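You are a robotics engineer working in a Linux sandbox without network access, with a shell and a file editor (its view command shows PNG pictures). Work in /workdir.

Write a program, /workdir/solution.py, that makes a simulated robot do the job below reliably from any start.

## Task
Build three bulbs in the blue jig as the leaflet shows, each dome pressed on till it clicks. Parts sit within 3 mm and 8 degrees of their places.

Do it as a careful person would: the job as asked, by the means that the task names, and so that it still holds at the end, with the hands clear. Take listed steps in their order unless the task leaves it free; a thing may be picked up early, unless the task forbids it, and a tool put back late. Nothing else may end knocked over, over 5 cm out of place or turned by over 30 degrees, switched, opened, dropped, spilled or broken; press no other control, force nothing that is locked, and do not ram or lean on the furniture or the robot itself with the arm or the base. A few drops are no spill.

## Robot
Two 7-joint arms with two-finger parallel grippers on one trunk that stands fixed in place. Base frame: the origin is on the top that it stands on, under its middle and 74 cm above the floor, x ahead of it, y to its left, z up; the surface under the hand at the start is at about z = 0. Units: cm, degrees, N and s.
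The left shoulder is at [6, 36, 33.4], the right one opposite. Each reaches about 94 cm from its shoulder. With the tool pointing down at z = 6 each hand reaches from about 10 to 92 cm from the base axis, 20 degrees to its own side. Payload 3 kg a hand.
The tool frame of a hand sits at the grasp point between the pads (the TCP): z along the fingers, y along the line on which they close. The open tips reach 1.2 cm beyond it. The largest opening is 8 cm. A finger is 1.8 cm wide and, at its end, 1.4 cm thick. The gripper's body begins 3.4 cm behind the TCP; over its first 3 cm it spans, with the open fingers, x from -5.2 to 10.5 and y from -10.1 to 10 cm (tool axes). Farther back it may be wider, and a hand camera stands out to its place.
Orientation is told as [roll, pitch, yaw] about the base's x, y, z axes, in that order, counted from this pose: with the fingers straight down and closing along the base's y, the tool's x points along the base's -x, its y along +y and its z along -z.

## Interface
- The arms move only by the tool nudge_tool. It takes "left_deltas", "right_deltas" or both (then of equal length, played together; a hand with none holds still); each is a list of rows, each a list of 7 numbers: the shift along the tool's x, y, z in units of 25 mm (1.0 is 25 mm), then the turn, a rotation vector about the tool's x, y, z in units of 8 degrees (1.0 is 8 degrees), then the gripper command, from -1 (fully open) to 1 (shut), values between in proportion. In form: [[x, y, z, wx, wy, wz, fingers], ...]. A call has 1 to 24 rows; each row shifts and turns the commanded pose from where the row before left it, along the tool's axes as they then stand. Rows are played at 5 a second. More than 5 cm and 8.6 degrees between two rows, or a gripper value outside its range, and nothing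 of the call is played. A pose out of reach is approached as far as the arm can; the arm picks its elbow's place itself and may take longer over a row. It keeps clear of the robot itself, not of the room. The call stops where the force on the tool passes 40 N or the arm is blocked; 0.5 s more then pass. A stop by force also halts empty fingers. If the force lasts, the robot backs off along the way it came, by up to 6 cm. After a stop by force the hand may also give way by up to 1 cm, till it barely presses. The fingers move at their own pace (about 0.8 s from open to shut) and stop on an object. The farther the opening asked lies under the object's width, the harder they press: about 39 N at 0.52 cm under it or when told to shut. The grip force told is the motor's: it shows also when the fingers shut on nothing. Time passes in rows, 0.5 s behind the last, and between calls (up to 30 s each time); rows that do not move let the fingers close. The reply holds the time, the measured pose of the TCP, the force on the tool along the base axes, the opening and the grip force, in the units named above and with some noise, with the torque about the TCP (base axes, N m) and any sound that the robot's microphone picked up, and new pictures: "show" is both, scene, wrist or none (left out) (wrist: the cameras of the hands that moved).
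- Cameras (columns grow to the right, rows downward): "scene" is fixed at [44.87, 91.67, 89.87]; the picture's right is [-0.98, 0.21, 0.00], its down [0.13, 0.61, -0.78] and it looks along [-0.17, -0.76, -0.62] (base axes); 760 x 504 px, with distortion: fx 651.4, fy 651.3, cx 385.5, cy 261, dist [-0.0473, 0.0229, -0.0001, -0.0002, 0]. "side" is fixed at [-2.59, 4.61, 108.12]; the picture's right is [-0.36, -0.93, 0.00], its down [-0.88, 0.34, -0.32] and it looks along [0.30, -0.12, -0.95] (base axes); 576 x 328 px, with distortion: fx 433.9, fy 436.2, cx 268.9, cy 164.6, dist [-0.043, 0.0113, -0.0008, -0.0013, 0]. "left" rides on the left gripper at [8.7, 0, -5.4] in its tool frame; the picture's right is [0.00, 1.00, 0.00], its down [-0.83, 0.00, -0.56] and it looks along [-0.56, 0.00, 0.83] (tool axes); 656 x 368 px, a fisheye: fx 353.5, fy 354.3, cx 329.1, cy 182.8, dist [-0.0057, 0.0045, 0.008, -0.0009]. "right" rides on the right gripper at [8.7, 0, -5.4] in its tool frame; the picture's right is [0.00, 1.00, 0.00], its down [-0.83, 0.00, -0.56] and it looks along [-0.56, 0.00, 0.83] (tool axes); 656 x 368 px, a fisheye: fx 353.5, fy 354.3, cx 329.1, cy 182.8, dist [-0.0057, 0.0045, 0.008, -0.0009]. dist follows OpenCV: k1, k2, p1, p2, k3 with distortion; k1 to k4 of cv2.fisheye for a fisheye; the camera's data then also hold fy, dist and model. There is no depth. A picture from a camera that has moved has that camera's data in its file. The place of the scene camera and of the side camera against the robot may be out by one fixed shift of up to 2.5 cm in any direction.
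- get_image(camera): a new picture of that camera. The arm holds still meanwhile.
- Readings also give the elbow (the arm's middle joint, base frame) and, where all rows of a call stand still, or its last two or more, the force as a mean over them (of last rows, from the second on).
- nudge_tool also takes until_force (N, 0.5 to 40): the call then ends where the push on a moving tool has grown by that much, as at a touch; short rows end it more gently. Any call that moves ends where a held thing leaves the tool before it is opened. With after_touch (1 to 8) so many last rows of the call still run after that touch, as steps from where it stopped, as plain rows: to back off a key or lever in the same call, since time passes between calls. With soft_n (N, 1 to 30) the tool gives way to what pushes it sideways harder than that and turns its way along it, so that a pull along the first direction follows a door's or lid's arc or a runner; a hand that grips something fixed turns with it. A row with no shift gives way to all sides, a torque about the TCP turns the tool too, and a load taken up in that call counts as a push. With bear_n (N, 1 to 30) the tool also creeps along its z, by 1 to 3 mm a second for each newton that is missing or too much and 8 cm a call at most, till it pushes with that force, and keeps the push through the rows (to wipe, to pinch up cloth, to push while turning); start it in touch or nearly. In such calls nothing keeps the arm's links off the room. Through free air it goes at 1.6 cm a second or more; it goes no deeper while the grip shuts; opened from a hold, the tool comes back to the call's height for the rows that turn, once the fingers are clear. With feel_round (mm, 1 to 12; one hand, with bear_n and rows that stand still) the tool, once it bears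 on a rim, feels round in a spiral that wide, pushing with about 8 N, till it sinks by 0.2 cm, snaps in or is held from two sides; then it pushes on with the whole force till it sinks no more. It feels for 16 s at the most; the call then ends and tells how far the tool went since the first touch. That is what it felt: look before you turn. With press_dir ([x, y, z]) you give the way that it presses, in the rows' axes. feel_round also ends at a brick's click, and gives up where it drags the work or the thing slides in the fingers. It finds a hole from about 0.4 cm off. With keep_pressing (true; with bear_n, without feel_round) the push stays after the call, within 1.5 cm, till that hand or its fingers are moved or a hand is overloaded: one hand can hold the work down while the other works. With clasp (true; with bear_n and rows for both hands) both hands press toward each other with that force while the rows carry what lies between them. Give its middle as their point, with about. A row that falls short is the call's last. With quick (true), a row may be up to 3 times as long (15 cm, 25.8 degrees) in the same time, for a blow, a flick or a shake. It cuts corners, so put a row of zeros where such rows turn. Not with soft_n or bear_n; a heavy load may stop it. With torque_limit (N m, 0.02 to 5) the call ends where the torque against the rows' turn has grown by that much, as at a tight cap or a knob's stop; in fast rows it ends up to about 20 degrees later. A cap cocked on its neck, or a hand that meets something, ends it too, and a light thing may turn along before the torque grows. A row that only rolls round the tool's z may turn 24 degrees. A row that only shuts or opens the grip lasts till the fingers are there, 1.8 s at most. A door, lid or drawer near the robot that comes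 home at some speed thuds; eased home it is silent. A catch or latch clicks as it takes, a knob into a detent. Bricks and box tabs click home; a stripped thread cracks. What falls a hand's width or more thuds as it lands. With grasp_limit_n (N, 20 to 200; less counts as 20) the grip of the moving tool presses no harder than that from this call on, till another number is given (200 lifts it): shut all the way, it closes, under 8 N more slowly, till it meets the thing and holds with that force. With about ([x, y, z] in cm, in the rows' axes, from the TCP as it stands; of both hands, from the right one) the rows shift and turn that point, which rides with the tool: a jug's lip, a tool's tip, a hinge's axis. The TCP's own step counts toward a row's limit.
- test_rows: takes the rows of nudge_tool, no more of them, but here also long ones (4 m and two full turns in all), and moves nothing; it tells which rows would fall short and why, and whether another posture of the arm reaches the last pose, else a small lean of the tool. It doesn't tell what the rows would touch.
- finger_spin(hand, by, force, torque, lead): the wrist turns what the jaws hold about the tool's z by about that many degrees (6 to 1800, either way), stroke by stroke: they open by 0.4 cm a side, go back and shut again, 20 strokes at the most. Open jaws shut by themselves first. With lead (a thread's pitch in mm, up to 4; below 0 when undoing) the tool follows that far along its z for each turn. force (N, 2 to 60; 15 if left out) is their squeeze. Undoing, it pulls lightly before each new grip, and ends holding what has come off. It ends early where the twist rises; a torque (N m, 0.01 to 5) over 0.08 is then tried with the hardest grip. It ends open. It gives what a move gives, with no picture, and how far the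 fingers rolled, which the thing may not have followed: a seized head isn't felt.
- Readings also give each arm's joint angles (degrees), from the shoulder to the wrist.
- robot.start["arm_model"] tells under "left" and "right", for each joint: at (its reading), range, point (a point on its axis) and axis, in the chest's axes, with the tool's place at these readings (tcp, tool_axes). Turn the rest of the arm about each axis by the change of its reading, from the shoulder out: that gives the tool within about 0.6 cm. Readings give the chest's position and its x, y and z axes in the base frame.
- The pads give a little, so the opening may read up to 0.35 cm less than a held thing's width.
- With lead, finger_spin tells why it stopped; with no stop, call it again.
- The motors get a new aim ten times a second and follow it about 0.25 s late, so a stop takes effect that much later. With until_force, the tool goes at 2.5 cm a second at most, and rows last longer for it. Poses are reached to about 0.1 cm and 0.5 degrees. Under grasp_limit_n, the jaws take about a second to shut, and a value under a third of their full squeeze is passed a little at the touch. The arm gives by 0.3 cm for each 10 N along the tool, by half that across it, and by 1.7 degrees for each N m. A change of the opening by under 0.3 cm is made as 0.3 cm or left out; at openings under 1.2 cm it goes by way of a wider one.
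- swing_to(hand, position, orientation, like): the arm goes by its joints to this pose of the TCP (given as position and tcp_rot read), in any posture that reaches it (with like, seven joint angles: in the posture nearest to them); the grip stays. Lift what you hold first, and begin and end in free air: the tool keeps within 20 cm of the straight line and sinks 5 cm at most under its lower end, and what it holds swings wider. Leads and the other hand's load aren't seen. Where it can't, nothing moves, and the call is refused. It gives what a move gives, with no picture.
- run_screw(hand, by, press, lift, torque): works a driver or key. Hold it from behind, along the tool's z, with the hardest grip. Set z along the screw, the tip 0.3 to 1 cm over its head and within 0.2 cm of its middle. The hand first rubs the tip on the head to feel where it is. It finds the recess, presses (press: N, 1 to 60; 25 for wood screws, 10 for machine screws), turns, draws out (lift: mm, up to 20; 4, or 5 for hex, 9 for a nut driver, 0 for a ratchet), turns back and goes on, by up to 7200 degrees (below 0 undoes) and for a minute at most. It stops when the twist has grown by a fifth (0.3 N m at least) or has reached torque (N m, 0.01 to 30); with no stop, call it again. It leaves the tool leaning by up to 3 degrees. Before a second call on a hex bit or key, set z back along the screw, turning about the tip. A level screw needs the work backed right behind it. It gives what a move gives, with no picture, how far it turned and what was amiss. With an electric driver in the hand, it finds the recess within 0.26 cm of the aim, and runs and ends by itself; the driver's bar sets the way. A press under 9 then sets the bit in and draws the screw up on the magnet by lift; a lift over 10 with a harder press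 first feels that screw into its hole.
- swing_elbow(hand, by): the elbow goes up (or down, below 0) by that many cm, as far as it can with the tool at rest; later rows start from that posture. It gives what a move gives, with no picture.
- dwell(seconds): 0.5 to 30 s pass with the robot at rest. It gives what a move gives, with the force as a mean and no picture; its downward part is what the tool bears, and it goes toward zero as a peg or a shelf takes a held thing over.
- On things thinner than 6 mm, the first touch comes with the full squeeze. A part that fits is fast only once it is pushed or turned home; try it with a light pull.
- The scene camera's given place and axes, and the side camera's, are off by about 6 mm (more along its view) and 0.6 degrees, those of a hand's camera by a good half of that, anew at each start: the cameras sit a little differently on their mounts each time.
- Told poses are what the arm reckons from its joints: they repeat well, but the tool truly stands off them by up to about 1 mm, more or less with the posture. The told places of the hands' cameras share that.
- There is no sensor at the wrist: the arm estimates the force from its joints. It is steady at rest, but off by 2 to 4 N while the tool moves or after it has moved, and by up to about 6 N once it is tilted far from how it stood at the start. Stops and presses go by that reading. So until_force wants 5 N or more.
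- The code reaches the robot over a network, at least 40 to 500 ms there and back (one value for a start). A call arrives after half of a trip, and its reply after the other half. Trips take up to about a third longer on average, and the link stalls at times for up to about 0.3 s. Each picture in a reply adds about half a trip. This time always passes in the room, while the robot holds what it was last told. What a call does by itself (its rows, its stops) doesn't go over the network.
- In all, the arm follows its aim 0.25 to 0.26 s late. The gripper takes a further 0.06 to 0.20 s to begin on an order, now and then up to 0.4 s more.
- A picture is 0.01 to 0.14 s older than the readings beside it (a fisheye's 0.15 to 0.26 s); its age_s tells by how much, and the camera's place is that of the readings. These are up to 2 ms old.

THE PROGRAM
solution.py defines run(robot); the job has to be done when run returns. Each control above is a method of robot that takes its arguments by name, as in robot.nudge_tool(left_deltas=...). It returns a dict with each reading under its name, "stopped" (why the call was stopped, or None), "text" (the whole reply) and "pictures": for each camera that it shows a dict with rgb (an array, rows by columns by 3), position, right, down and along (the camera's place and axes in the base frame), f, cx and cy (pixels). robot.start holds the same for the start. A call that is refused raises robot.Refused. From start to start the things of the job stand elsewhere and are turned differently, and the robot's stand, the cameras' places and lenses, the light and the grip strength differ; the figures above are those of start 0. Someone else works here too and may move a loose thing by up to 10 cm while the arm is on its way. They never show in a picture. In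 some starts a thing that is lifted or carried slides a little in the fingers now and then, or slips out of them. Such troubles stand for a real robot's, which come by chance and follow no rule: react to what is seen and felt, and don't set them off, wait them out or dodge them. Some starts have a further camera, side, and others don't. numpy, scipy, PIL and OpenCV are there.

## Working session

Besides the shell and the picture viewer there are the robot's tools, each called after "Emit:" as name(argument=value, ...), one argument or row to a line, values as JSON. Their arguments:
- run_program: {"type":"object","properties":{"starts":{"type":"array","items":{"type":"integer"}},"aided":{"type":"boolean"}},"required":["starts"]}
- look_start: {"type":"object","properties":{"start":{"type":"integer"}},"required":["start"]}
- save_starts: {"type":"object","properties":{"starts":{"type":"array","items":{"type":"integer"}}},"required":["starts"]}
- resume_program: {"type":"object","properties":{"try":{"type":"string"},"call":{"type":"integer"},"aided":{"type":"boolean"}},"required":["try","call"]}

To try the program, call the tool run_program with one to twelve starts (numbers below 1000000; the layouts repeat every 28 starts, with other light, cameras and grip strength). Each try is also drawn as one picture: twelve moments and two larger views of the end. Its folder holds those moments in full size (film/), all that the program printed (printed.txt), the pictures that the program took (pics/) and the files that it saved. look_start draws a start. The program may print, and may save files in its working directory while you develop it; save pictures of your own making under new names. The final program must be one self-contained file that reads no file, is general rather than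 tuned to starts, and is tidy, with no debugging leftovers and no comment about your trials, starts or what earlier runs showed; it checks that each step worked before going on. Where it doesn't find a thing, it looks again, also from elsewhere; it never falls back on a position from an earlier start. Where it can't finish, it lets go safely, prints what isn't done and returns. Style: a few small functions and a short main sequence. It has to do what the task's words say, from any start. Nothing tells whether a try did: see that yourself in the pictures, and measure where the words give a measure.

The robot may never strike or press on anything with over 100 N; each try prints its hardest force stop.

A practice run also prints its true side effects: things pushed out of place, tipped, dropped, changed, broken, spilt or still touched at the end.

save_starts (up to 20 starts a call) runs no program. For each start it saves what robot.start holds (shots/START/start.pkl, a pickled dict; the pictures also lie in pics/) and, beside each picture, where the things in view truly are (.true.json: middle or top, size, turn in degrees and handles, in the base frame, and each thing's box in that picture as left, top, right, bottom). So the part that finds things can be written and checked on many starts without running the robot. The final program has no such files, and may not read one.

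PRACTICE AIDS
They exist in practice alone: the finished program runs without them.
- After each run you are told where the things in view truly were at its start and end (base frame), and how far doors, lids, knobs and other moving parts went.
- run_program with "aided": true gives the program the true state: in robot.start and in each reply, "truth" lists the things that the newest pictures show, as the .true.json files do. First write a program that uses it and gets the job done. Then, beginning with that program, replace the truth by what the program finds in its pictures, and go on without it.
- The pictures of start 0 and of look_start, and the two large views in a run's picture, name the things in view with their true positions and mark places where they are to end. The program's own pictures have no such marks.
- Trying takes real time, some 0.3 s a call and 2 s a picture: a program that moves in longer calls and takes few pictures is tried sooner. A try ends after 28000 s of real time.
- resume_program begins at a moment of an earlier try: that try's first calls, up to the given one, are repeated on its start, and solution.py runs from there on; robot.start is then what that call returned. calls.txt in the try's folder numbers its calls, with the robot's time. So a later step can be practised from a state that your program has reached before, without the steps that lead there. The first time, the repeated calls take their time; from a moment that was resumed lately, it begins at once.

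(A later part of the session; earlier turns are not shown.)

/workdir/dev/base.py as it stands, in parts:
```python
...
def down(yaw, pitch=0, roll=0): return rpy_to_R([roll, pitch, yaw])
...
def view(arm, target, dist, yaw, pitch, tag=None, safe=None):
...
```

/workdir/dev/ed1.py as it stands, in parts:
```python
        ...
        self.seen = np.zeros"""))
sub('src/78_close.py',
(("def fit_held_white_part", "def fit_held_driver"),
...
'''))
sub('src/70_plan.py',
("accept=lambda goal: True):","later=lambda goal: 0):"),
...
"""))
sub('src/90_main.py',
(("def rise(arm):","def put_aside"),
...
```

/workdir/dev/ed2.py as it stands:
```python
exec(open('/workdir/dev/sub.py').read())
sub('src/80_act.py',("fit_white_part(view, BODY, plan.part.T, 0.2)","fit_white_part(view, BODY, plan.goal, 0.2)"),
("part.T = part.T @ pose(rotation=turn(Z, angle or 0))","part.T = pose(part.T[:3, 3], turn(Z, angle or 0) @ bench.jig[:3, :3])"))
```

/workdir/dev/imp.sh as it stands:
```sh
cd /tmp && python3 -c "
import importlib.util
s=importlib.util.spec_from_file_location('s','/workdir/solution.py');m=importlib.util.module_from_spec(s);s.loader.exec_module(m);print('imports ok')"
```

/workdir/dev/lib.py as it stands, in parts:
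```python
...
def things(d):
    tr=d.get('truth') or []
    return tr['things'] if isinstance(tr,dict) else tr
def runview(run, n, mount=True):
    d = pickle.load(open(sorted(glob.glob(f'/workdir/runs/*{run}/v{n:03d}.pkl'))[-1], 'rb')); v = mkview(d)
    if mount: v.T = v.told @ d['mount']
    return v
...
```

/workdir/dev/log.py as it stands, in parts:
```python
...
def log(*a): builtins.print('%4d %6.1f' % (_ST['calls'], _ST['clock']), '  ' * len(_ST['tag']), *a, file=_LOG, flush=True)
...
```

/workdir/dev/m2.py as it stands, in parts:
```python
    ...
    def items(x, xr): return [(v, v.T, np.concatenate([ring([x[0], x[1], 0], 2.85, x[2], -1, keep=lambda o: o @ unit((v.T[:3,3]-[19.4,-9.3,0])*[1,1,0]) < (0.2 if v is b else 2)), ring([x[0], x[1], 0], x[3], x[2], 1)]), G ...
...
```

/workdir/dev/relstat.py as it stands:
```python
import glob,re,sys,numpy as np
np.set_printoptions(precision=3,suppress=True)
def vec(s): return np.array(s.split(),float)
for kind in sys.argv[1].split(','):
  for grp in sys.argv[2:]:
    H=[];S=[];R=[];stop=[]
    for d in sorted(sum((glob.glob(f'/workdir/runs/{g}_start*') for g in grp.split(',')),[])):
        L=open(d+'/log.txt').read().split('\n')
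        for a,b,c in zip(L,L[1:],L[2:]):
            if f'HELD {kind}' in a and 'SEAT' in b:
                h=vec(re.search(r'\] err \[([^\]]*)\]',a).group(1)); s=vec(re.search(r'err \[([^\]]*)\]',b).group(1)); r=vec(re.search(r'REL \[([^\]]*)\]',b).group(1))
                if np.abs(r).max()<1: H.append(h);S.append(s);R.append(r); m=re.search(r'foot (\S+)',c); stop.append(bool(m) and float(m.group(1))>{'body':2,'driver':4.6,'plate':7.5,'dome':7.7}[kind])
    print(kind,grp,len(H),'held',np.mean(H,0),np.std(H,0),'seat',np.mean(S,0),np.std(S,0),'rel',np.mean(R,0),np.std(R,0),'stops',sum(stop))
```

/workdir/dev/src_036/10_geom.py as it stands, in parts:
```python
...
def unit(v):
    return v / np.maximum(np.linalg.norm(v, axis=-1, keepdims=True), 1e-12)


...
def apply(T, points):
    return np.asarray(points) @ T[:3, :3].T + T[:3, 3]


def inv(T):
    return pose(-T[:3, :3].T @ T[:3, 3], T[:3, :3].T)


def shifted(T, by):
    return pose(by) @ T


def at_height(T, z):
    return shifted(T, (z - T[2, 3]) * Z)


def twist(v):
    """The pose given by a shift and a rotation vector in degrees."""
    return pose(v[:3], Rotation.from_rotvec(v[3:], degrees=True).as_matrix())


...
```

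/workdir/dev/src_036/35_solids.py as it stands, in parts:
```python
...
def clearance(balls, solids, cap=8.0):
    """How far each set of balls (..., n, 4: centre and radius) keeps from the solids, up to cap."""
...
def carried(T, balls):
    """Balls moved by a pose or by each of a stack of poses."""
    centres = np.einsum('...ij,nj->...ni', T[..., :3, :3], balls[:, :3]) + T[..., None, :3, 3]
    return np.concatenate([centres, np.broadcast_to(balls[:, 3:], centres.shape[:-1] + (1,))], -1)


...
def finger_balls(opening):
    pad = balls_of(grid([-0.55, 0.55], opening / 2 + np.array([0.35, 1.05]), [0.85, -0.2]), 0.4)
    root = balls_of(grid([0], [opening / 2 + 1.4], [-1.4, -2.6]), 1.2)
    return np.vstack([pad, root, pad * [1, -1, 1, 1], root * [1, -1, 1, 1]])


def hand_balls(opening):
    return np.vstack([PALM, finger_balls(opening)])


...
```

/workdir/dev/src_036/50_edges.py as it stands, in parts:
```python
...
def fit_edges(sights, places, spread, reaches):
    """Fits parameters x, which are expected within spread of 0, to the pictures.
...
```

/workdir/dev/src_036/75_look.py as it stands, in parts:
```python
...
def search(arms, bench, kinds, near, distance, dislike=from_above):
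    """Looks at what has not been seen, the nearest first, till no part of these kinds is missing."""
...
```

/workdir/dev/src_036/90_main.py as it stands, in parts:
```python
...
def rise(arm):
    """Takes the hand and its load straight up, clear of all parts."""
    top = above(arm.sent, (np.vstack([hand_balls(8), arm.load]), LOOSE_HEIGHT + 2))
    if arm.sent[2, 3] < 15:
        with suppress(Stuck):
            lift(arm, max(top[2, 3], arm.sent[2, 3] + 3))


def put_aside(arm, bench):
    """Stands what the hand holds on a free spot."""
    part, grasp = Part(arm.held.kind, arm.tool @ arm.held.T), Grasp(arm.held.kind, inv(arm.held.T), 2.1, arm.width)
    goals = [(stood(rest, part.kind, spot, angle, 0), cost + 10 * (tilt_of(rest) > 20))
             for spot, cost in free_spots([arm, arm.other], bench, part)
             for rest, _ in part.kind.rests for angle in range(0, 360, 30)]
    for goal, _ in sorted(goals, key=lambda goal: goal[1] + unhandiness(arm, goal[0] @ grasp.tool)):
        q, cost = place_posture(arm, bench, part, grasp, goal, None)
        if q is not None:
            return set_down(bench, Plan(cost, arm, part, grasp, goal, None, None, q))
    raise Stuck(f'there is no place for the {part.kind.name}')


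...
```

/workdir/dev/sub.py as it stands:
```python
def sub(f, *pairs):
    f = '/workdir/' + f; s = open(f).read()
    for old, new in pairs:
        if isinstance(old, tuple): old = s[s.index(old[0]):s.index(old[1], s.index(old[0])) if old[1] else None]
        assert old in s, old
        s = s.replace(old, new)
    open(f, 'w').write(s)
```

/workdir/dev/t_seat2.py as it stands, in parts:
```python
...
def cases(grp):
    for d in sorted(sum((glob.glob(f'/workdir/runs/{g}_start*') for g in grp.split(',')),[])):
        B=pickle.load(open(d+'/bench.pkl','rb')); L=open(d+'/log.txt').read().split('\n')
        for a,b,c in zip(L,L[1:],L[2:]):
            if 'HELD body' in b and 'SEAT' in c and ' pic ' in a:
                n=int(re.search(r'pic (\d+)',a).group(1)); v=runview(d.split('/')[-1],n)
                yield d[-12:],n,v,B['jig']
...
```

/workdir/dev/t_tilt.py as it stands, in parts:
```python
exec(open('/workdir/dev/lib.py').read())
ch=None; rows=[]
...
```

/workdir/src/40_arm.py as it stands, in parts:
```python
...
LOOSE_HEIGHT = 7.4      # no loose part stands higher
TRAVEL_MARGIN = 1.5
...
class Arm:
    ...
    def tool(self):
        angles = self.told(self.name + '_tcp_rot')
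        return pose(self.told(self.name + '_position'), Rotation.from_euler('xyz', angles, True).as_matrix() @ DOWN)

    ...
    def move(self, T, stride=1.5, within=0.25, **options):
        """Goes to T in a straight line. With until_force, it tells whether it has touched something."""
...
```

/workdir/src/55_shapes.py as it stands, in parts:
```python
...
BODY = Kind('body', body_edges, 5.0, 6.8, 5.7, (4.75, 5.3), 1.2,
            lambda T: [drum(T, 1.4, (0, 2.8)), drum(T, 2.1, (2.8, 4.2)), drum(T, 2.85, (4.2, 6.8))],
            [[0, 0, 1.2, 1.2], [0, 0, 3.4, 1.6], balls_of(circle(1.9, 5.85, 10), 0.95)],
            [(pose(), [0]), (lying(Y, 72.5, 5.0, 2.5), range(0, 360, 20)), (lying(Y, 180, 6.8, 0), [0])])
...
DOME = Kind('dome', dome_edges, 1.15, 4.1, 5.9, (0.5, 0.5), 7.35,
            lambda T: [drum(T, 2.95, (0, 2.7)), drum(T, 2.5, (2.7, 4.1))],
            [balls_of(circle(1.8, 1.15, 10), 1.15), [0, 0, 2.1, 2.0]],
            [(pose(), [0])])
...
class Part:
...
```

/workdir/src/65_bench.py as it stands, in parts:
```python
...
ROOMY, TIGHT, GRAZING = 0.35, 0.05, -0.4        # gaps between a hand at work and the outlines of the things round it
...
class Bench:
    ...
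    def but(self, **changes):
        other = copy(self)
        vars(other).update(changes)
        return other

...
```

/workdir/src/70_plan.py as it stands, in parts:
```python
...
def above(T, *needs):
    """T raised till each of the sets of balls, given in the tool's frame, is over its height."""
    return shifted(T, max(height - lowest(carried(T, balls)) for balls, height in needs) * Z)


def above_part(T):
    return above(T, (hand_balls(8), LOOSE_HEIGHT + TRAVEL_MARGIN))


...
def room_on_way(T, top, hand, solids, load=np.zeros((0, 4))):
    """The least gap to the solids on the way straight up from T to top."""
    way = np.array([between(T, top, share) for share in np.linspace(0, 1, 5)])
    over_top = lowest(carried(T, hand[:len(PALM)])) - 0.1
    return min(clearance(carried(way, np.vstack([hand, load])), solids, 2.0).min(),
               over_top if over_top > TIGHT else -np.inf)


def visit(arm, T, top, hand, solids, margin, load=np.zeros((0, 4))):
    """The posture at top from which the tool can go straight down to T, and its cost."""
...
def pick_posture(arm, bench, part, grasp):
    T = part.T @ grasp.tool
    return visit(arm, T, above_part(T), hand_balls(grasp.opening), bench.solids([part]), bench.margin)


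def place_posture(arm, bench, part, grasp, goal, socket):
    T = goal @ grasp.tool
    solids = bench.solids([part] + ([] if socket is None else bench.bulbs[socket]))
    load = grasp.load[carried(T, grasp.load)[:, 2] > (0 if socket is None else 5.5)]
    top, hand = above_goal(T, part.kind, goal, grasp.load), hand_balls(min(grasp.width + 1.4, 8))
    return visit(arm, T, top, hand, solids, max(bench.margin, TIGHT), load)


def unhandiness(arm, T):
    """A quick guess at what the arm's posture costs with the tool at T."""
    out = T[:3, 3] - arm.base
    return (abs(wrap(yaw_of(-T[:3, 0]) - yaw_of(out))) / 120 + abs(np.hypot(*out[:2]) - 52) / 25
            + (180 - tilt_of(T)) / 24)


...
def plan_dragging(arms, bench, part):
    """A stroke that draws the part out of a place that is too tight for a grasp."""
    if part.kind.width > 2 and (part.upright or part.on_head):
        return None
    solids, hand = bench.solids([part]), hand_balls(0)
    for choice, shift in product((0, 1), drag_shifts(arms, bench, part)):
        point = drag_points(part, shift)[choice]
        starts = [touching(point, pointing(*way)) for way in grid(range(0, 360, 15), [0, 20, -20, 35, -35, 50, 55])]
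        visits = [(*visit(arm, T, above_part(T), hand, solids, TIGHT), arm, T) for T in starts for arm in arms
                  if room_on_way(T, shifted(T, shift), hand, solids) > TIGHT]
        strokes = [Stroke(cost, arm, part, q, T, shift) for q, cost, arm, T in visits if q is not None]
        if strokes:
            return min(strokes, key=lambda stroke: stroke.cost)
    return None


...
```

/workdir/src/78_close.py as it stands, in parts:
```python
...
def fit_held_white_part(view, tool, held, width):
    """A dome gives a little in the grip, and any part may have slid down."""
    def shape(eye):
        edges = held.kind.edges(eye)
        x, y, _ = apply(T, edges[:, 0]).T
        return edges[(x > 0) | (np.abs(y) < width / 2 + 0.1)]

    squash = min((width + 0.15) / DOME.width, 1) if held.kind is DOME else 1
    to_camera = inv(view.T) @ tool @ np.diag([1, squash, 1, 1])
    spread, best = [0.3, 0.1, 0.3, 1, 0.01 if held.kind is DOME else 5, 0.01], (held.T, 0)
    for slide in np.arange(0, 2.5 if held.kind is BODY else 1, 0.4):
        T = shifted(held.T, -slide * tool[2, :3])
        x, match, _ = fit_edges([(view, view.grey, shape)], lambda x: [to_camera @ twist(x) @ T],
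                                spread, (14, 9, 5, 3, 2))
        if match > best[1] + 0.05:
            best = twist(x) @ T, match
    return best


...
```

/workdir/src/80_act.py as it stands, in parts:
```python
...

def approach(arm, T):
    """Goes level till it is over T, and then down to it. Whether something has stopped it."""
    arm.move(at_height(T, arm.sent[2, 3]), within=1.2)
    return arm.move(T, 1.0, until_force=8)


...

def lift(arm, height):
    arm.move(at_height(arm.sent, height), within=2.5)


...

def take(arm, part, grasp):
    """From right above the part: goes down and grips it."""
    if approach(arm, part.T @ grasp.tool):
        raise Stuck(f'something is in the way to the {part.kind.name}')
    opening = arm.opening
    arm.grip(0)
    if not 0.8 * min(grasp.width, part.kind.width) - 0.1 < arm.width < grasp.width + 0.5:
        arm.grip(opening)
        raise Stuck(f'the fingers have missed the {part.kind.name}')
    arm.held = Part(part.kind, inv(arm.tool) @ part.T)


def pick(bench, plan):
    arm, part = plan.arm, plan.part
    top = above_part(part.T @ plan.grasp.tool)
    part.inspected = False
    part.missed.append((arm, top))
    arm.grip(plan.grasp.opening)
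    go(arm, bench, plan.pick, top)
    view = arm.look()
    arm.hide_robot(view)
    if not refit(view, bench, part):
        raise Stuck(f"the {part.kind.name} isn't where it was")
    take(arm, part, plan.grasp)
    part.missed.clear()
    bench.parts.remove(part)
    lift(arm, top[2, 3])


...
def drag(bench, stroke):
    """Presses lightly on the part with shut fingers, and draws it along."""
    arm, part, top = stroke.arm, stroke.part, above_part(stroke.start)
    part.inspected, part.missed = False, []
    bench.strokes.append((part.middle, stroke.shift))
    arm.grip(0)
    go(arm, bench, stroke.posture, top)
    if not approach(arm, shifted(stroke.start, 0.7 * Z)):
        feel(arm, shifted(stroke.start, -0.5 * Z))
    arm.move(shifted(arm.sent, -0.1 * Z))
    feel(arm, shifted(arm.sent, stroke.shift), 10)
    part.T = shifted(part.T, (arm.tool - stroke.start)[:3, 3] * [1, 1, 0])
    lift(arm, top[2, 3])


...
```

```bash
cd /workdir && awk '$1>=127 && $1<=172' runs/042_start372/trace.txt | cut -c1-175; tail -8 runs/042_start372/trace.txt | cut -c1-175; grep REFUSED runs/042_start372/log.txt | awk '$1>=127' | cut -c1-230
```

```text
 127  271.5 inspect r get_i  T[ 17.34 -21.84  12.12][-20.8  43.   48.4] w3.42 F [-2.  1.  1.]   
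 128  277.8 pick l nudge n1 g3.94 grasp=25 T[15.89 92.15 54.44][ 13.8 -16.6  79.3] w3.97 F [-1.  0.  0.]   
 129  280.7 pick r swing off1 T[ 43.14 -59.54  42.85][-24.   32.1 -41.9] w3.42 F [-1.  1.  1.] [-66.  -3.  44. 107. -21. 106.  21.]  
 130  283.6 pick r swing off2 T[ 16.05 -92.01  54.37][-14.  -16.6 -79.1] w3.42 F [-1.  0. -1.] [-78. -10.  -1. 105.  -0.  65.   0.]  
 131  285.9 pick l swing off1 T[35.88 65.77 46.28][ 0.1 -0.1 64.9] w3.97 F [-0.  0. -0.] [-44. -25.  -1. 125.  -0.  80.  20.]  
 132  289.4 pick l swing off1 T[35.8   6.19 46.27][  0.1  -0.1 -25. ] w3.97 F [-0.  0. -1.] [ 46. -25.  -1. 125.  -0.  80.  20.]  
 133  291.6 pick l swing off0 T[ 31.83 -14.71  22.1 ][ -6.3  -3.7 -82.4] w3.97 F [-0.  0.  1.] [ 37.  10.  25. 126.  -0.  40. -20.]  
 134  293.2 pick l swing off0 T[ 22.95 -21.57  13.43][ -22.3   -8.7 -105.7] w3.97 F [-0. -0. -0.] [ 32.  28.  39. 126.  -0.  20. -41.]  
 135  294.7 pick l swing off1 T[ 18.08 -24.32  11.6 ][ -32.2  -14.6 -113.8] w3.97 F [-0.  0.  1.] [ 30.  37.  45. 126.  -1.  10. -50.]  
 136  296.2 recover l nudge n2 g3.94  T[ 18.08 -24.32  14.57][ -32.4  -14.5 -113.7] w3.97 F [-2.  1. -2.]   
 137  304.1 inspect l swing off2 T[ 18.41 -24.34  12.52][-12.5  39.3   3.2] w3.97 F [-2.  1. -0.] [ 60.  32.  10. 110.  48.  52.  38.]  
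 138  305.3 inspect l dwell  T[ 18.44 -24.32  12.5 ][-12.6  39.2   3.2] w3.97 F [-2.  0. -0.]   
 139  305.3 inspect l get_i  T[ 18.44 -24.32  12.5 ][-12.6  39.2   3.2] w3.97 F [-2.  0. -0.]   
 140  311.8 pick r nudge n1 g3.94 grasp=25 T[ 15.91 -92.07  54.4 ][-14.  -16.6 -79.1] w3.90 F [-1.  0. -1.]   
 141  315.3 pick l swing off0 T[48.26 35.97 46.3 ][-0.2 -0.  19.8] w3.97 F [-1. -0. -1.] [  0. -25.   0. 125.   0.  80.  20.]  
 142  318.4 pick l swing off3 T[15.89 92.04 54.4 ][ 14.1 -16.8  79. ] w3.97 F [-1.  0. -1.] [-77. -10.  -3. 105.  -1.  65.   0.]  
 143  320.8 pick r swing off1 T[ 44.4  -57.21  30.06][ -6.5  44.6 -28.9] w3.90 F [-1.  3.  0.] [-61.  13.  40. 110. -17. 105.  15.]  
 144  322.9 pick r swing off3 T[ 34.65 -35.02  15.17][-18.6  56.1   9.3] w3.90 F [-2.  2.  0.] [-48.  23.  57. 137. -24.  94.  21.]  
 145  324.5 pick r swing off2 T[ 24.28 -28.6   12.01][-24.9  57.6  30.2] w3.90 F [-2.  2. -1.] [-42.  27.  67. 150. -26.  88.  23.]  
 146  325.9 pick r swing off2 T[ 18.76 -27.21  11.39][-27.6  56.8  40.8] w3.90 F [-2.  3.  0.] [-41.  30.  73. 157. -28.  85.  25.]  
 147  327.3 recover r nudge n2 g3.94  T[ 18.76 -27.19  14.38][-27.6  56.7  40.8] w3.90 F [-2.  2.  1.]   
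 148  334.2 inspect r swing off3 T[ 17.51 -22.24  12.05][-20.2  43.2  47.4] w3.90 F [-2.  2.  0.] [-53.  65.  85. 159. -49.  95.  47.]  
 149  335.4 inspect r dwell  T[ 17.52 -22.25  12.06][-20.2  43.3  47.4] w3.90 F [-2.  2.  0.]   
 150  335.4 inspect r get_i  T[ 17.52 -22.25  12.06][-20.2  43.3  47.4] w3.90 F [-2.  2.  0.]   
 151  342.0 pick l nudge n1 g3.94 grasp=25 T[15.91 92.1  54.41][ 14.1 -16.7  78.9] w3.97 F [-2.  0. -1.]   
 152  343.7 pick r swing off2 T[ 17.39 -21.81  12.16][-20.6  43.2  48.3] w3.90 F [-1.  1.  0.] [-51.  51.  88. 160. -42.  86.  40.]  
 153  346.9 pick r swing off3 T[ 41.23 -61.89  40.14][-23.8  39.6 -44.6] w3.90 F [-0.  2.  0.] [-64.   2.  40. 107. -24. 110.  23.]  
 154  349.7 pick r swing off4 T[ 16.02 -92.03  54.43][-13.9 -16.5 -79.2] w3.90 F [-0.  1.  1.] [-84. -10.   4. 105.   1.  65.  -0.]  
 155  353.1 pick l swing off0 T[48.14 35.93 46.3 ][-0.   0.1 20. ] w3.97 F [-1.  1. -1.] [ -0. -25.   0. 125.   0.  80.  20.]  
 156  356.0 pick l swing off1 T[21.55 -6.69 25.25][-29.6  55.   51.5] w3.97 F [-1.  1. -1.] [ 67. -11. -11. 152.  85.  52.  46.]  
 157  358.1 pick l swing off2 T[ 13.6  -26.69  11.27][-29.8  54.7  51.4] w3.97 F [-1. -0. -2.] [ 75.  30.   2. 120. 112.  42.  33.]  
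 158  359.3 pick l dwell  T[ 13.56 -26.67  11.24][-29.8  54.7  51.4] w3.97 F [-1. -0. -2.]   
 159  359.3 pick l get_i  T[ 13.56 -26.67  11.24][-29.8  54.7  51.4] w3.97 F [-1. -0. -2.]   
 160  360.7 pick l nudge n1 g3.94  T[ 13.56 -26.67  11.24][-29.8  54.7  51.4] w3.97 F [-1. -0. -1.]   
 161  364.8 pick l nudge n9 g3.94 until=8 T[ 13.61 -26.73   2.8 ][-29.8  54.7  51.4] w3.97 F [-1. -0. -1.]   
 162  366.5 pick l nudge n1 g0.00 grasp=25 T[ 13.61 -26.72   2.78][-29.9  54.7  51.5] w1.73 F [-1. -1. -0.]   
 163  367.4 pick l nudge n6 g0.00  T[ 13.59 -26.67   3.24][-29.8  54.7  51.4] w1.73 F [-2. -0. -1.]   
 164  369.2 recover l dwell  T[ 13.6  -26.68   3.24][-29.8  54.7  51.4] w1.73 F [-2. -1. -1.]   
 165  370.1 recover l nudge n6 g0.00  T[ 13.6  -26.68   3.24][-29.8  54.7  51.4] w1.73 F [-2. -0. -1.]   
 166  372.9 recover l dwell  T[ 13.6  -26.68   3.24][-29.8  54.7  51.4] w1.73 F [-2. -0. -1.]   
 167  373.8 recover l nudge n6 g0.00  T[ 13.59 -26.68   3.24][-29.8  54.7  51.4] w1.73 F [-2. -0. -1.]   
 168  376.5 recover l dwell  T[ 13.6  -26.68   3.24][-29.8  54.7  51.4] w1.73 F [-2. -1. -1.]   
 169  377.5 recover l nudge n6 g0.00  T[ 13.59 -26.68   3.24][-29.8  54.7  51.4] w1.73 F [-2. -1. -1.]   
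 170  380.2 recover l dwell  T[ 13.59 -26.68   3.24][-29.8  54.7  51.4] w1.73 F [-2. -0. -1.]   
 171  381.1 recover l nudge n6 g0.00  T[ 13.6  -26.68   3.24][-29.9  54.7  51.5] w1.73 F [-2. -0. -1.]   
 172  383.9 recover l dwell  T[ 13.59 -26.68   3.24][-29.8  54.7  51.4] w1.73 F [-2. -1. -1.]   
 266  553.8  l dwell  T[ 13.6  -26.68   3.24][-29.8  54.7  51.4] w1.73 F [-1. -0. -1.]   
 267  554.7  l nudge n6 g0.00  T[ 13.6  -26.68   3.24][-29.8  54.7  51.4] w1.73 F [-2. -0. -1.]   
 268  557.1  l nudge n1 g0.00 until=6 T[ 13.61 -26.73   2.8 ][-29.8  54.7  51.4] w1.73 F [-1. -1.  0.]  stopped in row 1 ( 
 269  558.4  l nudge n1 g3.13 grasp=25 T[ 13.61 -26.73   2.79][-29.8  54.7  51.4] w3.14 F [-1. -1. -1.]   
 270  559.4  l nudge n6 g3.13  T[ 13.61 -26.68   3.27][-29.8  54.7  51.4] w3.14 F [-0.  0. -1.]   
 271  561.1  l swing off1 T[ 23.7  -26.63  13.25][-29.7  54.8  51.5] w3.14 F [-2. -0. -2.] [ 68.  31.  -2. 115.  99.  48.  40.]  
 272  564.3  l swing off0 T[48.11 35.98 46.3 ][-0.3  0.  19.9] w3.14 F [ 0. -1. -0.] [  0. -25.  -0. 125.   0.  80.  20.]  
 273  567.6  l swing off4 T[15.86 92.15 54.43][ 13.9 -16.8  79. ] w3.14 F [1. 1. 1.] [-76. -10.  -3. 105.  -0.  65.   0.]  
 132  289.4    REFUSED swing_to left from T[35.8   6.19 46.27][  0.1  -0.1 -25. ] [ 46.2 -25.   -0.9 125.1  -0.5  79.9  20.4] to [ 13.5  -26.79  11.59] [ 27.97  45.8   51.85 126.23  -0.13  -0.61 -61.17] other [-78.5 -10.1  -1.2 10
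 133  291.6    REFUSED swing_to left from T[ 31.83 -14.71  22.1 ][ -6.3  -3.7 -82.4] [ 37.1  10.4  25.4 125.6  -0.4  39.8 -20.3] to [ 13.5  -26.79  11.59] [ 27.97  45.8   51.85 126.23  -0.13  -0.61 -61.17] other [-78.5 -10.1  -1.2
 134  293.2    REFUSED swing_to left from T[ 22.95 -21.57  13.43][ -22.3   -8.7 -105.7] [ 32.5  28.   38.6 125.9  -0.3  19.6 -40.8] to [ 13.5  -26.79  11.59] [ 27.97  45.8   51.85 126.23  -0.13  -0.61 -61.17] other [-78.5 -10.1  -
 135  294.7    REFUSED swing_to left from T[ 18.08 -24.32  11.6 ][ -32.2  -14.6 -113.8] [ 30.   37.   45.3 126.1  -1.3   9.6 -50.4] to [ 13.5  -26.79  11.59] [ 27.97  45.8   51.85 126.23  -0.13  -0.61 -61.17] other [-78.5 -10.1  -
 143  320.8    REFUSED swing_to right from T[ 44.4  -57.21  30.06][ -6.5  44.6 -28.9] [-60.7  13.4  40.3 109.5 -16.7 104.6  15.2] to [ 13.59 -26.82  11.25] [-41.11  36.54  79.97 163.83 -32.81  84.25  29.43] other [-76.7 -10.2  -2.
 144  322.9    REFUSED swing_to right from T[ 34.65 -35.02  15.17][-18.6  56.1   9.3] [-47.9  23.2  57.2 136.8 -23.5  93.6  20.9] to [ 13.59 -26.82  11.25] [-41.11  36.54  79.97 163.83 -32.81  84.25  29.43] other [-76.7 -10.2  -2.
 145  324.5    REFUSED swing_to right from T[ 24.28 -28.6   12.01][-24.9  57.6  30.2] [-42.2  27.4  67.  150.5 -26.5  87.9  23.4] to [ 13.59 -26.82  11.25] [-41.11  36.54  79.97 163.83 -32.81  84.25  29.43] other [-76.7 -10.2  -2.
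 146  325.9    REFUSED swing_to right from T[ 18.76 -27.21  11.39][-27.6  56.8  40.8] [-41.   30.1  73.4 157.4 -28.5  85.2  25.1] to [ 13.59 -26.82  11.25] [-41.11  36.54  79.97 163.83 -32.81  84.25  29.43] other [-76.7 -10.2  -2.
```

```bash
cd /workdir && cat > dev/t_held3.py <<'EOF'
exec(open('/workdir/dev/lib.py').read())
import re
def cases(grp):
    for d in sorted(sum((glob.glob(f'/workdir/runs/{g}_start*') for g in grp.split(',')),[])):
        L=open(d+'/log.txt').read().split('\n'); first=False
        for a,b,c in zip(L,L[1:],L[2:]):
            if ' pick ' in a: first=True
            if 'HELD body' in b and 'SEAT' in c and ' pic ' in a and first:
                first=False; n=int(re.search(r'pic (\d+)',a).group(1)); yield d[-12:],n,runview(d.split('/')[-1],n)
def fit(view,tool,held,width,spread):
    def shape(eye):
        edges = held.kind.edges(eye); x, y, _ = apply(held.T, edges[:, 0]).T
        return edges[(x > 0) | (np.abs(y) < width / 2 + 0.1)]
    to_camera=inv(view.T)@tool
    x,m,_=fit_edges([(view,view.grey,shape)],lambda x:[to_camera@twist(x)@held.T],spread,(14,9,5,3,2))
    return twist(x)@held.T,m
for grp in sys.argv[1:]:
    res={}
    for name,n,v in cases(grp):
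        d=v.d; v.hidden[:]=0; held=Part(BODY,d['held'][1]); R=v.tool[:3,:3]
        tb=min([t for t in things(d) if t['name'].endswith('body')],key=lambda t:np.linalg.norm(t['centre']-apply(v.tool@held.T,3.4*Z)))
        if np.linalg.norm(apply(v.tool@held.T,3.4*Z)-tb['centre'])>.4 or tb['tilt']>0 or R[2,2]>-.99: continue
        for tag,sp in (('prior',None),('now',[.3,.1,.3,1,5,.01]),('t1',[.3,.1,.3,1,1,.01]),('t.3',[.3,.1,.3,.3,.3,.01]),('t.3z',[.3,.1,.1,.3,.3,.01])):
            T,m=fit(v,v.tool,held,d['w'],sp) if sp else (held.T,0); W=v.tool@T
            res.setdefault(tag,[]).append(np.r_[(apply(W,3.4*Z)-tb['centre'])@R,((W[:3,3]-tb['centre'])@R)[:2],np.degrees(W[:3,2]@R[:,0]),m])
    for k,r in res.items(): r=np.array(r); print(grp,k.ljust(6),len(r),'mean',r.mean(0).round(2),'sd',r.std(0).round(2))
EOF
python3 dev/t_held3.py 040,041,042 032,035,036 037,038,039; python3 dev/relstat.py body 040,041,042
```

```text
040,041,042 prior  69 mean [-0.02  0.01  0.09 -0.02  0.    0.02  0.  ] sd [0.08 0.06 0.05 0.08 0.06 0.1  0.  ]
040,041,042 now    69 mean [-0.04  0.01  0.06 -0.06  0.01  0.42  0.85] sd [0.08 0.08 0.05 0.08 0.08 0.17 0.03]
040,041,042 t1     69 mean [-0.04  0.01  0.06 -0.06  0.01  0.4   0.85] sd [0.08 0.08 0.05 0.08 0.08 0.16 0.04]
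040,041,042 t.3    69 mean [-0.03  0.01  0.06 -0.05  0.01  0.28  0.85] sd [0.08 0.08 0.05 0.08 0.08 0.13 0.04]
040,041,042 t.3z   69 mean [-0.03  0.01  0.06 -0.05  0.01  0.28  0.85] sd [0.08 0.08 0.05 0.08 0.08 0.13 0.04]
032,035,036 prior  81 mean [-0.05  0.    0.08 -0.05  0.    0.    0.  ] sd [0.09 0.07 0.05 0.09 0.07 0.1  0.  ]
032,035,036 now    81 mean [-0.05  0.01  0.06 -0.07  0.01  0.32  0.85] sd [0.09 0.08 0.04 0.09 0.07 0.15 0.04]
032,035,036 t1     81 mean [-0.05  0.01  0.06 -0.07  0.01  0.31  0.84] sd [0.09 0.08 0.04 0.09 0.07 0.15 0.04]
032,035,036 t.3    81 mean [-0.05  0.01  0.06 -0.06  0.01  0.22  0.84] sd [0.09 0.08 0.04 0.09 0.08 0.12 0.04]
032,035,036 t.3z   81 mean [-0.05  0.01  0.06 -0.06  0.01  0.22  0.84] sd [0.09 0.08 0.04 0.09 0.08 0.12 0.04]
037,038,039 prior  33 mean [-0.02 -0.01  0.09 -0.02 -0.01  0.04  0.  ] sd [0.09 0.06 0.04 0.09 0.06 0.11 0.  ]
037,038,039 now    33 mean [-0.02  0.02  0.04 -0.06  0.01  0.62  0.83] sd [0.09 0.08 0.03 0.08 0.08 0.13 0.05]
037,038,039 t1     33 mean [-0.02  0.02  0.04 -0.05  0.01  0.59  0.83] sd [0.09 0.08 0.03 0.08 0.08 0.13 0.05]
037,038,039 t.3    33 mean [-0.01  0.02  0.05 -0.03  0.01  0.39  0.83] sd [0.09 0.08 0.03 0.09 0.08 0.12 0.05]
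037,038,039 t.3z   33 mean [-0.01  0.02  0.05 -0.03  0.01  0.38  0.83] sd [0.09 0.08 0.03 0.09 0.08 0.12 0.05]
body 040,041,042 105 held [-0.045  0.008  0.066] [0.079 0.082 0.052] seat [-0.007 -0.009  0.014] [0.077 0.084 0.025] rel [ 0.038 -0.016 -0.053] [0.04  0.039 0.046] stops 12
```

```bash
cd /workdir && python3 - <<'EOF'
s=open('/workdir/dev/t_held3.py').read()
s=s.replace("def fit(view,tool,held,width,spread):","def fit(view,tool,held,width,spread,sq=1):").replace("to_camera=inv(view.T)@tool","to_camera=inv(view.T)@tool@np.diag([1,sq,1,1])")
s=s.replace("(('prior',None),('now',[.3,.1,.3,1,5,.01]),('t1',[.3,.1,.3,1,1,.01]),('t.3',[.3,.1,.3,.3,.3,.01]),('t.3z',[.3,.1,.1,.3,.3,.01]))","(('1',[.3,.1,.3,1,5,.01]),('.995',[.3,.1,.3,1,5,.01]),('.99',[.3,.1,.3,1,5,.01]),('.98',[.3,.1,.3,1,5,.01]))").replace("d['w'],sp)","d['w'],sp,float(tag))")
open('/workdir/dev/t_held4.py','w').write(s)
EOF
python3 dev/t_held4.py 040,041,042
```

```text
040,041,042 1      69 mean [-0.04  0.01  0.06 -0.06  0.01  0.42  0.85] sd [0.08 0.08 0.05 0.08 0.08 0.17 0.03]
040,041,042 .995   69 mean [-0.01  0.01  0.03 -0.05  0.01  0.54  0.85] sd [0.08 0.08 0.05 0.08 0.08 0.18 0.04]
040,041,042 .99    69 mean [ 0.01  0.01  0.   -0.02  0.01  0.66  0.84] sd [0.08 0.08 0.05 0.08 0.08 0.19 0.04]
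040,041,042 .98    69 mean [ 0.07  0.01 -0.06  0.02  0.01  0.91  0.81] sd [0.08 0.08 0.06 0.08 0.07 0.21 0.05]
```

```bash
cd /workdir && grep -n "above_part" src/*.py dev/*.py | cut -c1-170; python3 - <<'EOF'
exec(open('/workdir/dev/sub.py').read())
sub('src/78_close.py',
('''    """A dome gives a little in the grip, and any part may have slid down."""''','''    """Domes and bodies give a little in the grip, and any part may have slid down."""'''),
("    squash = min((width + 0.15) / DOME.width, 1) if held.kind is DOME else 1\n","    squash = {DOME: min((width + 0.15) / DOME.width, 1), BODY: 0.99}.get(held.kind, 1)\n"))
sub('src/70_plan.py',
('''def above_part(T):
    return above(T, (hand_balls(8), LOOSE_HEIGHT + TRAVEL_MARGIN))
''','''def slant(arm, T):
    """Close to an arm's base the hand comes down from farther out: from so far, across the line of its closing."""
    near = np.clip(2.5 - clearance(carried(T, finger_balls(0)), arm.keep_out), 0, 2.5)
    across = unit(np.cross(T[:3, 1], Z))
    return near * across * (across @ unit((np.abs(arm.base) * [1, np.sign(T[1, 3]), 0] - T[:3, 3]) * [-1, -1, 0]))


def above_part(arm, T):
    return above(shifted(T, slant(arm, T)), (hand_balls(8), LOOSE_HEIGHT + TRAVEL_MARGIN))
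'''),
("on the way straight up from T to top","on the straight way up from T to top"),
("visit(arm, T, above_part(T), hand_balls(grasp.opening)","visit(arm, T, above_part(arm, T), hand_balls(grasp.opening)"),
("visits = [(*visit(arm, T, above_part(T), hand, solids, TIGHT), arm, T) for T in starts for arm in arms","visits = [(*visit(arm, T, above_part(arm, T), hand, solids, TIGHT), arm, T) for T in starts for arm in arms"))
sub('src/80_act.py',
('''def approach(arm, T):
    """Goes level till it is over T, and then down to it. Whether something has stopped it."""
    arm.move(at_height(T, arm.sent[2, 3]), within=1.2)
''','''def approach(arm, T, aside=0 * Z):
    """Goes level till it is over T, or so far aside of that, and then down to T. Whether something has stopped it."""
    arm.move(at_height(shifted(T, aside), arm.sent[2, 3]), within=1.2)
'''),
('''def lift(arm, height):
    arm.move(at_height(arm.sent, height), within=2.5)
''','''def lift(arm, height, aside=0 * Z):
    arm.move(at_height(shifted(arm.sent, aside), height), within=2.5)
'''),
('''def take(arm, part, grasp):
    """From right above the part: goes down and grips it."""
    if approach(arm, part.T @ grasp.tool):
''','''def take(arm, part, grasp, aside=0 * Z):
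    """From above the part: goes down and grips it."""
    if approach(arm, part.T @ grasp.tool, aside):
'''),
('''    top = above_part(part.T @ plan.grasp.tool)
''','''    top, aside = above_part(arm, part.T @ plan.grasp.tool), slant(arm, part.T @ plan.grasp.tool)
'''),
("    take(arm, part, plan.grasp)\n    part.missed.clear()\n    bench.parts.remove(part)\n    lift(arm, top[2, 3])","    take(arm, part, plan.grasp, aside)\n    part.missed.clear()\n    bench.parts.remove(part)\n    lift(arm, top[2, 3], aside)"),
("arm, part, top = stroke.arm, stroke.part, above_part(stroke.start)","arm, part, top = stroke.arm, stroke.part, above_part(stroke.arm, stroke.start)"),
("    if not approach(arm, shifted(stroke.start, 0.7 * Z)):","    if not approach(arm, shifted(stroke.start, 0.7 * Z), slant(arm, stroke.start)):"),
("    part.T = shifted(part.T, (arm.tool - stroke.start)[:3, 3] * [1, 1, 0])\n    lift(arm, top[2, 3])","    part.T = shifted(part.T, (arm.tool - stroke.start)[:3, 3] * [1, 1, 0])\n    lift(arm, top[2, 3], slant(arm, arm.sent))"))
sub('src/90_main.py',
("            lift(arm, max(top[2, 3], arm.sent[2, 3] + 3))","            lift(arm, max(top[2, 3], arm.sent[2, 3] + 3), slant(arm, arm.sent))"),
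('"""Takes the hand and its load straight up, clear of all parts."""','"""Takes the hand and its load up, clear of all parts."""'),
('''    for goal, _ in sorted(goals, key=lambda goal: goal[1] + unhandiness(arm, goal[0] @ grasp.tool)):
        q, cost = place_posture(arm, bench, part, grasp, goal, None)
''','''    goals.sort(key=lambda goal: goal[1] + unhandiness(arm, goal[0] @ grasp.tool))
    for margin, (goal, _) in product((ROOMY, TIGHT), goals):
        q, cost = place_posture(arm, bench.but(margin=margin), part, grasp, goal, None)
'''))
EOF
cat src/10_geom.py | sed -n 1,102p
```

```text
src/70_plan.py:68:def above_part(T):
src/70_plan.py:96:    return visit(arm, T, above_part(T), hand_balls(grasp.opening), bench.solids([part]), bench.margin)
src/70_plan.py:269:        visits = [(*visit(arm, T, above_part(T), hand, solids, TIGHT), arm, T) for T in starts for arm in arms
src/80_act.py:46:    top = above_part(part.T @ plan.grasp.tool)
src/80_act.py:82:    arm, part, top = stroke.arm, stroke.part, above_part(stroke.start)
dev/t_why.py:8:    k=clearance(carried(T,hand),arms[0].keep_out); r=room_on_way(T,above_part(T),hand,b.solids([part]))
dev/t_why.py:12:    print('keep %.2f room %.2f'%(k,r),'z',T[:3,2],'cam',T[:3,0],'open %.1f'%g.opening,[round(float(a.posture([above_part(T),T],hand,b.solids([part]))[1]),
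dev/t_why2.py:17:            T=part.T@g.tool; hand=hand_balls(g.opening); solids=b.solids([part]); top=above_part(T); room=room_on_way(T,top,hand,solids)
dev/x_drag.py:24:                vs = [(*visit(arm, T, above_part(T), hand, solids, TIGHT), arm) for arm in arms if room_on_way(T, shifted(T, shift), hand, solids) > TIGH
"""Builds three bulbs in the blue jig: bodies, drivers, diode plates, and domes that are pressed on till they click.

The hands' cameras find the jig and the parts. Each part is looked at closely, picked up, measured between the
fingers, lowered into its socket by feel, and checked. One that can't be taken as it stands is first set down
elsewhere. After a step that fails, the hands are freed, the bench is looked over again and a new plan is made.
"""
from contextlib import suppress
from copy import copy
from itertools import islice, product

import cv2
import numpy as np
from scipy import ndimage
from scipy.optimize import least_squares
from scipy.sparse.csgraph import dijkstra
from scipy.spatial.distance import cdist
from scipy.spatial.transform import Rotation

# ---------------------------------------------------------------- geometry (cm, degrees)

X, Y, Z = np.eye(3)
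DOWN = np.diag([-1.0, 1.0, -1.0])


def unit(v):
    return v / np.maximum(np.linalg.norm(v, axis=-1, keepdims=True), 1e-12)


def turn(axis, angle):
    """Rotation matrix (or a stack of them) about a unit axis."""
    return Rotation.from_rotvec(np.multiply.outer(np.radians(angle), axis)).as_matrix()


def pose(position=(0, 0, 0), rotation=None):
    T = np.eye(4)
    T[:3, 3] = position
    if rotation is not None:
        T[:3, :3] = rotation
    return T


def apply(T, points):
    return np.asarray(points) @ T[:3, :3].T + T[:3, 3]


def inv(T):
    return pose(-T[:3, :3].T @ T[:3, 3], T[:3, :3].T)


def shifted(T, by):
    return pose(by) @ T


def at_height(T, z):
    return shifted(T, (z - T[2, 3]) * Z)


def twist(v):
    """The pose given by a shift and a rotation vector in degrees."""
    return pose(v[:3], Rotation.from_rotvec(v[3:], degrees=True).as_matrix())


def rotvec(R):
    return Rotation.from_matrix(R).as_rotvec(degrees=True)


def gap(A, B):
    """Distance and angle between two poses."""
    return np.linalg.norm(A[:3, 3] - B[:3, 3]), np.linalg.norm(rotvec(A[:3, :3].T @ B[:3, :3]))


def between(A, B, share):
    spin = Rotation.from_rotvec(share * rotvec(A[:3, :3].T @ B[:3, :3]), degrees=True)
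    return pose(A[:3, 3] + share * (B[:3, 3] - A[:3, 3]), A[:3, :3] @ spin.as_matrix())


def pointing(yaw, lean=0.0):
    """The tool's axes, fingers down and camera behind as seen along yaw, the tips leaning toward the camera."""
    return turn(Z, yaw) @ DOWN @ turn(Y, lean)


def yaw_of(v):
    return np.degrees(np.arctan2(v[1], v[0]))


def tilt_of(T):
    return np.degrees(np.arccos(np.clip(T[2, 2], -1, 1)))


def wrap(angle, period=360):
    return (angle + period / 2) % period - period / 2


def circle(radius, z, n=48):
    a = np.arange(n) * 2 * np.pi / n
    return np.stack([radius * np.cos(a), radius * np.sin(a), np.full(n, z)], 1)


def grid(*axes):
    return np.stack(np.meshgrid(*axes, indexing='ij'), -1).reshape(-1, len(axes)).astype(float)
```

```bash
cd /workdir && ./mk.sh dev/log.py && bash dev/imp.sh; grep -n "def slant" -A28 src/70_plan.py; grep -n "slant\|above_part\|aside" src/*.py
```

```text
imports ok
68:def slant(arm, T):
69-    """Close to an arm's base the hand comes down from farther out: from so far, across the line of its closing."""
70-    near = np.clip(2.5 - clearance(carried(T, finger_balls(0)), arm.keep_out), 0, 2.5)
71-    across = unit(np.cross(T[:3, 1], Z))
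72-    return near * across * (across @ unit((np.abs(arm.base) * [1, np.sign(T[1, 3]), 0] - T[:3, 3]) * [-1, -1, 0]))
73-
74-
75-def above_part(arm, T):
76-    return above(shifted(T, slant(arm, T)), (hand_balls(8), LOOSE_HEIGHT + TRAVEL_MARGIN))
77-
78-
79-def above_goal(T, kind, goal, load):
80-    under = goal[2, 3] + (0 if goal[2, 3] < 1 else 4.0 if kind is DRIVER else 1.9 if kind is BODY else 1.1)
81-    return above(T, (hand_balls(8), max(goal[2, 3] + kind.height + 1.0, LOOSE_HEIGHT)), (load, under + 1.7))
82-
83-
84-def room_on_way(T, top, hand, solids, load=np.zeros((0, 4))):
85-    """The least gap to the solids on the straight way up from T to top."""
86-    way = np.array([between(T, top, share) for share in np.linspace(0, 1, 5)])
87-    over_top = lowest(carried(T, hand[:len(PALM)])) - 0.1
88-    return min(clearance(carried(way, np.vstack([hand, load])), solids, 2.0).min(),
89-               over_top if over_top > TIGHT else -np.inf)
90-
91-
92-def visit(arm, T, top, hand, solids, margin, load=np.zeros((0, 4))):
93-    """The posture at top from which the tool can go straight down to T, and its cost."""
94-    room = room_on_way(T, top, hand, solids, load)
95-    if room < margin or clearance(carried(T, hand), arm.keep_out) < min(margin, 0):
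96-        return None, np.inf
src/70_plan.py:68:def slant(arm, T):
src/70_plan.py:75:def above_part(arm, T):
src/70_plan.py:76:    return above(shifted(T, slant(arm, T)), (hand_balls(8), LOOSE_HEIGHT + TRAVEL_MARGIN))
src/70_plan.py:103:    return visit(arm, T, above_part(arm, T), hand_balls(grasp.opening), bench.solids([part]), bench.margin)
src/70_plan.py:276:        visits = [(*visit(arm, T, above_part(arm, T), hand, solids, TIGHT), arm, T) for T in starts for arm in arms
src/75_look.py:97:    for distance, slant in ((36, 0), (30, 24), (28, 0)):
src/75_look.py:104:            search(arms, bench, [kind], near, distance, lambda swivel, tilt, R: from_above(swivel, tilt - slant, R))
src/80_act.py:12:def approach(arm, T, aside=0 * Z):
src/80_act.py:13:    """Goes level till it is over T, or so far aside of that, and then down to T. Whether something has stopped it."""
src/80_act.py:14:    arm.move(at_height(shifted(T, aside), arm.sent[2, 3]), within=1.2)
src/80_act.py:23:def lift(arm, height, aside=0 * Z):
src/80_act.py:24:    arm.move(at_height(shifted(arm.sent, aside), height), within=2.5)
src/80_act.py:32:def take(arm, part, grasp, aside=0 * Z):
src/80_act.py:34:    if approach(arm, part.T @ grasp.tool, aside):
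src/80_act.py:46:    top, aside = above_part(arm, part.T @ plan.grasp.tool), slant(arm, part.T @ plan.grasp.tool)
src/80_act.py:55:    take(arm, part, plan.grasp, aside)
src/80_act.py:58:    lift(arm, top[2, 3], aside)
src/80_act.py:82:    arm, part, top = stroke.arm, stroke.part, above_part(stroke.arm, stroke.start)
src/80_act.py:87:    if not approach(arm, shifted(stroke.start, 0.7 * Z), slant(arm, stroke.start)):
src/80_act.py:92:    lift(arm, top[2, 3], slant(arm, arm.sent))
src/80_act.py:108:    """Lowers the part into its socket. Where it stops on the edge, it looks again and tries a little aside."""
src/80_act.py:111:    for aside in FEELING:
src/80_act.py:113:        T = shifted(T, aside @ unit(T[:3, :2].T * [1, 1, 0]))
src/90_main.py:8:            lift(arm, max(top[2, 3], arm.sent[2, 3] + 3), slant(arm, arm.sent))
src/90_main.py:11:def put_aside(arm, bench):
src/90_main.py:34:            put_aside(arm, bench)
```

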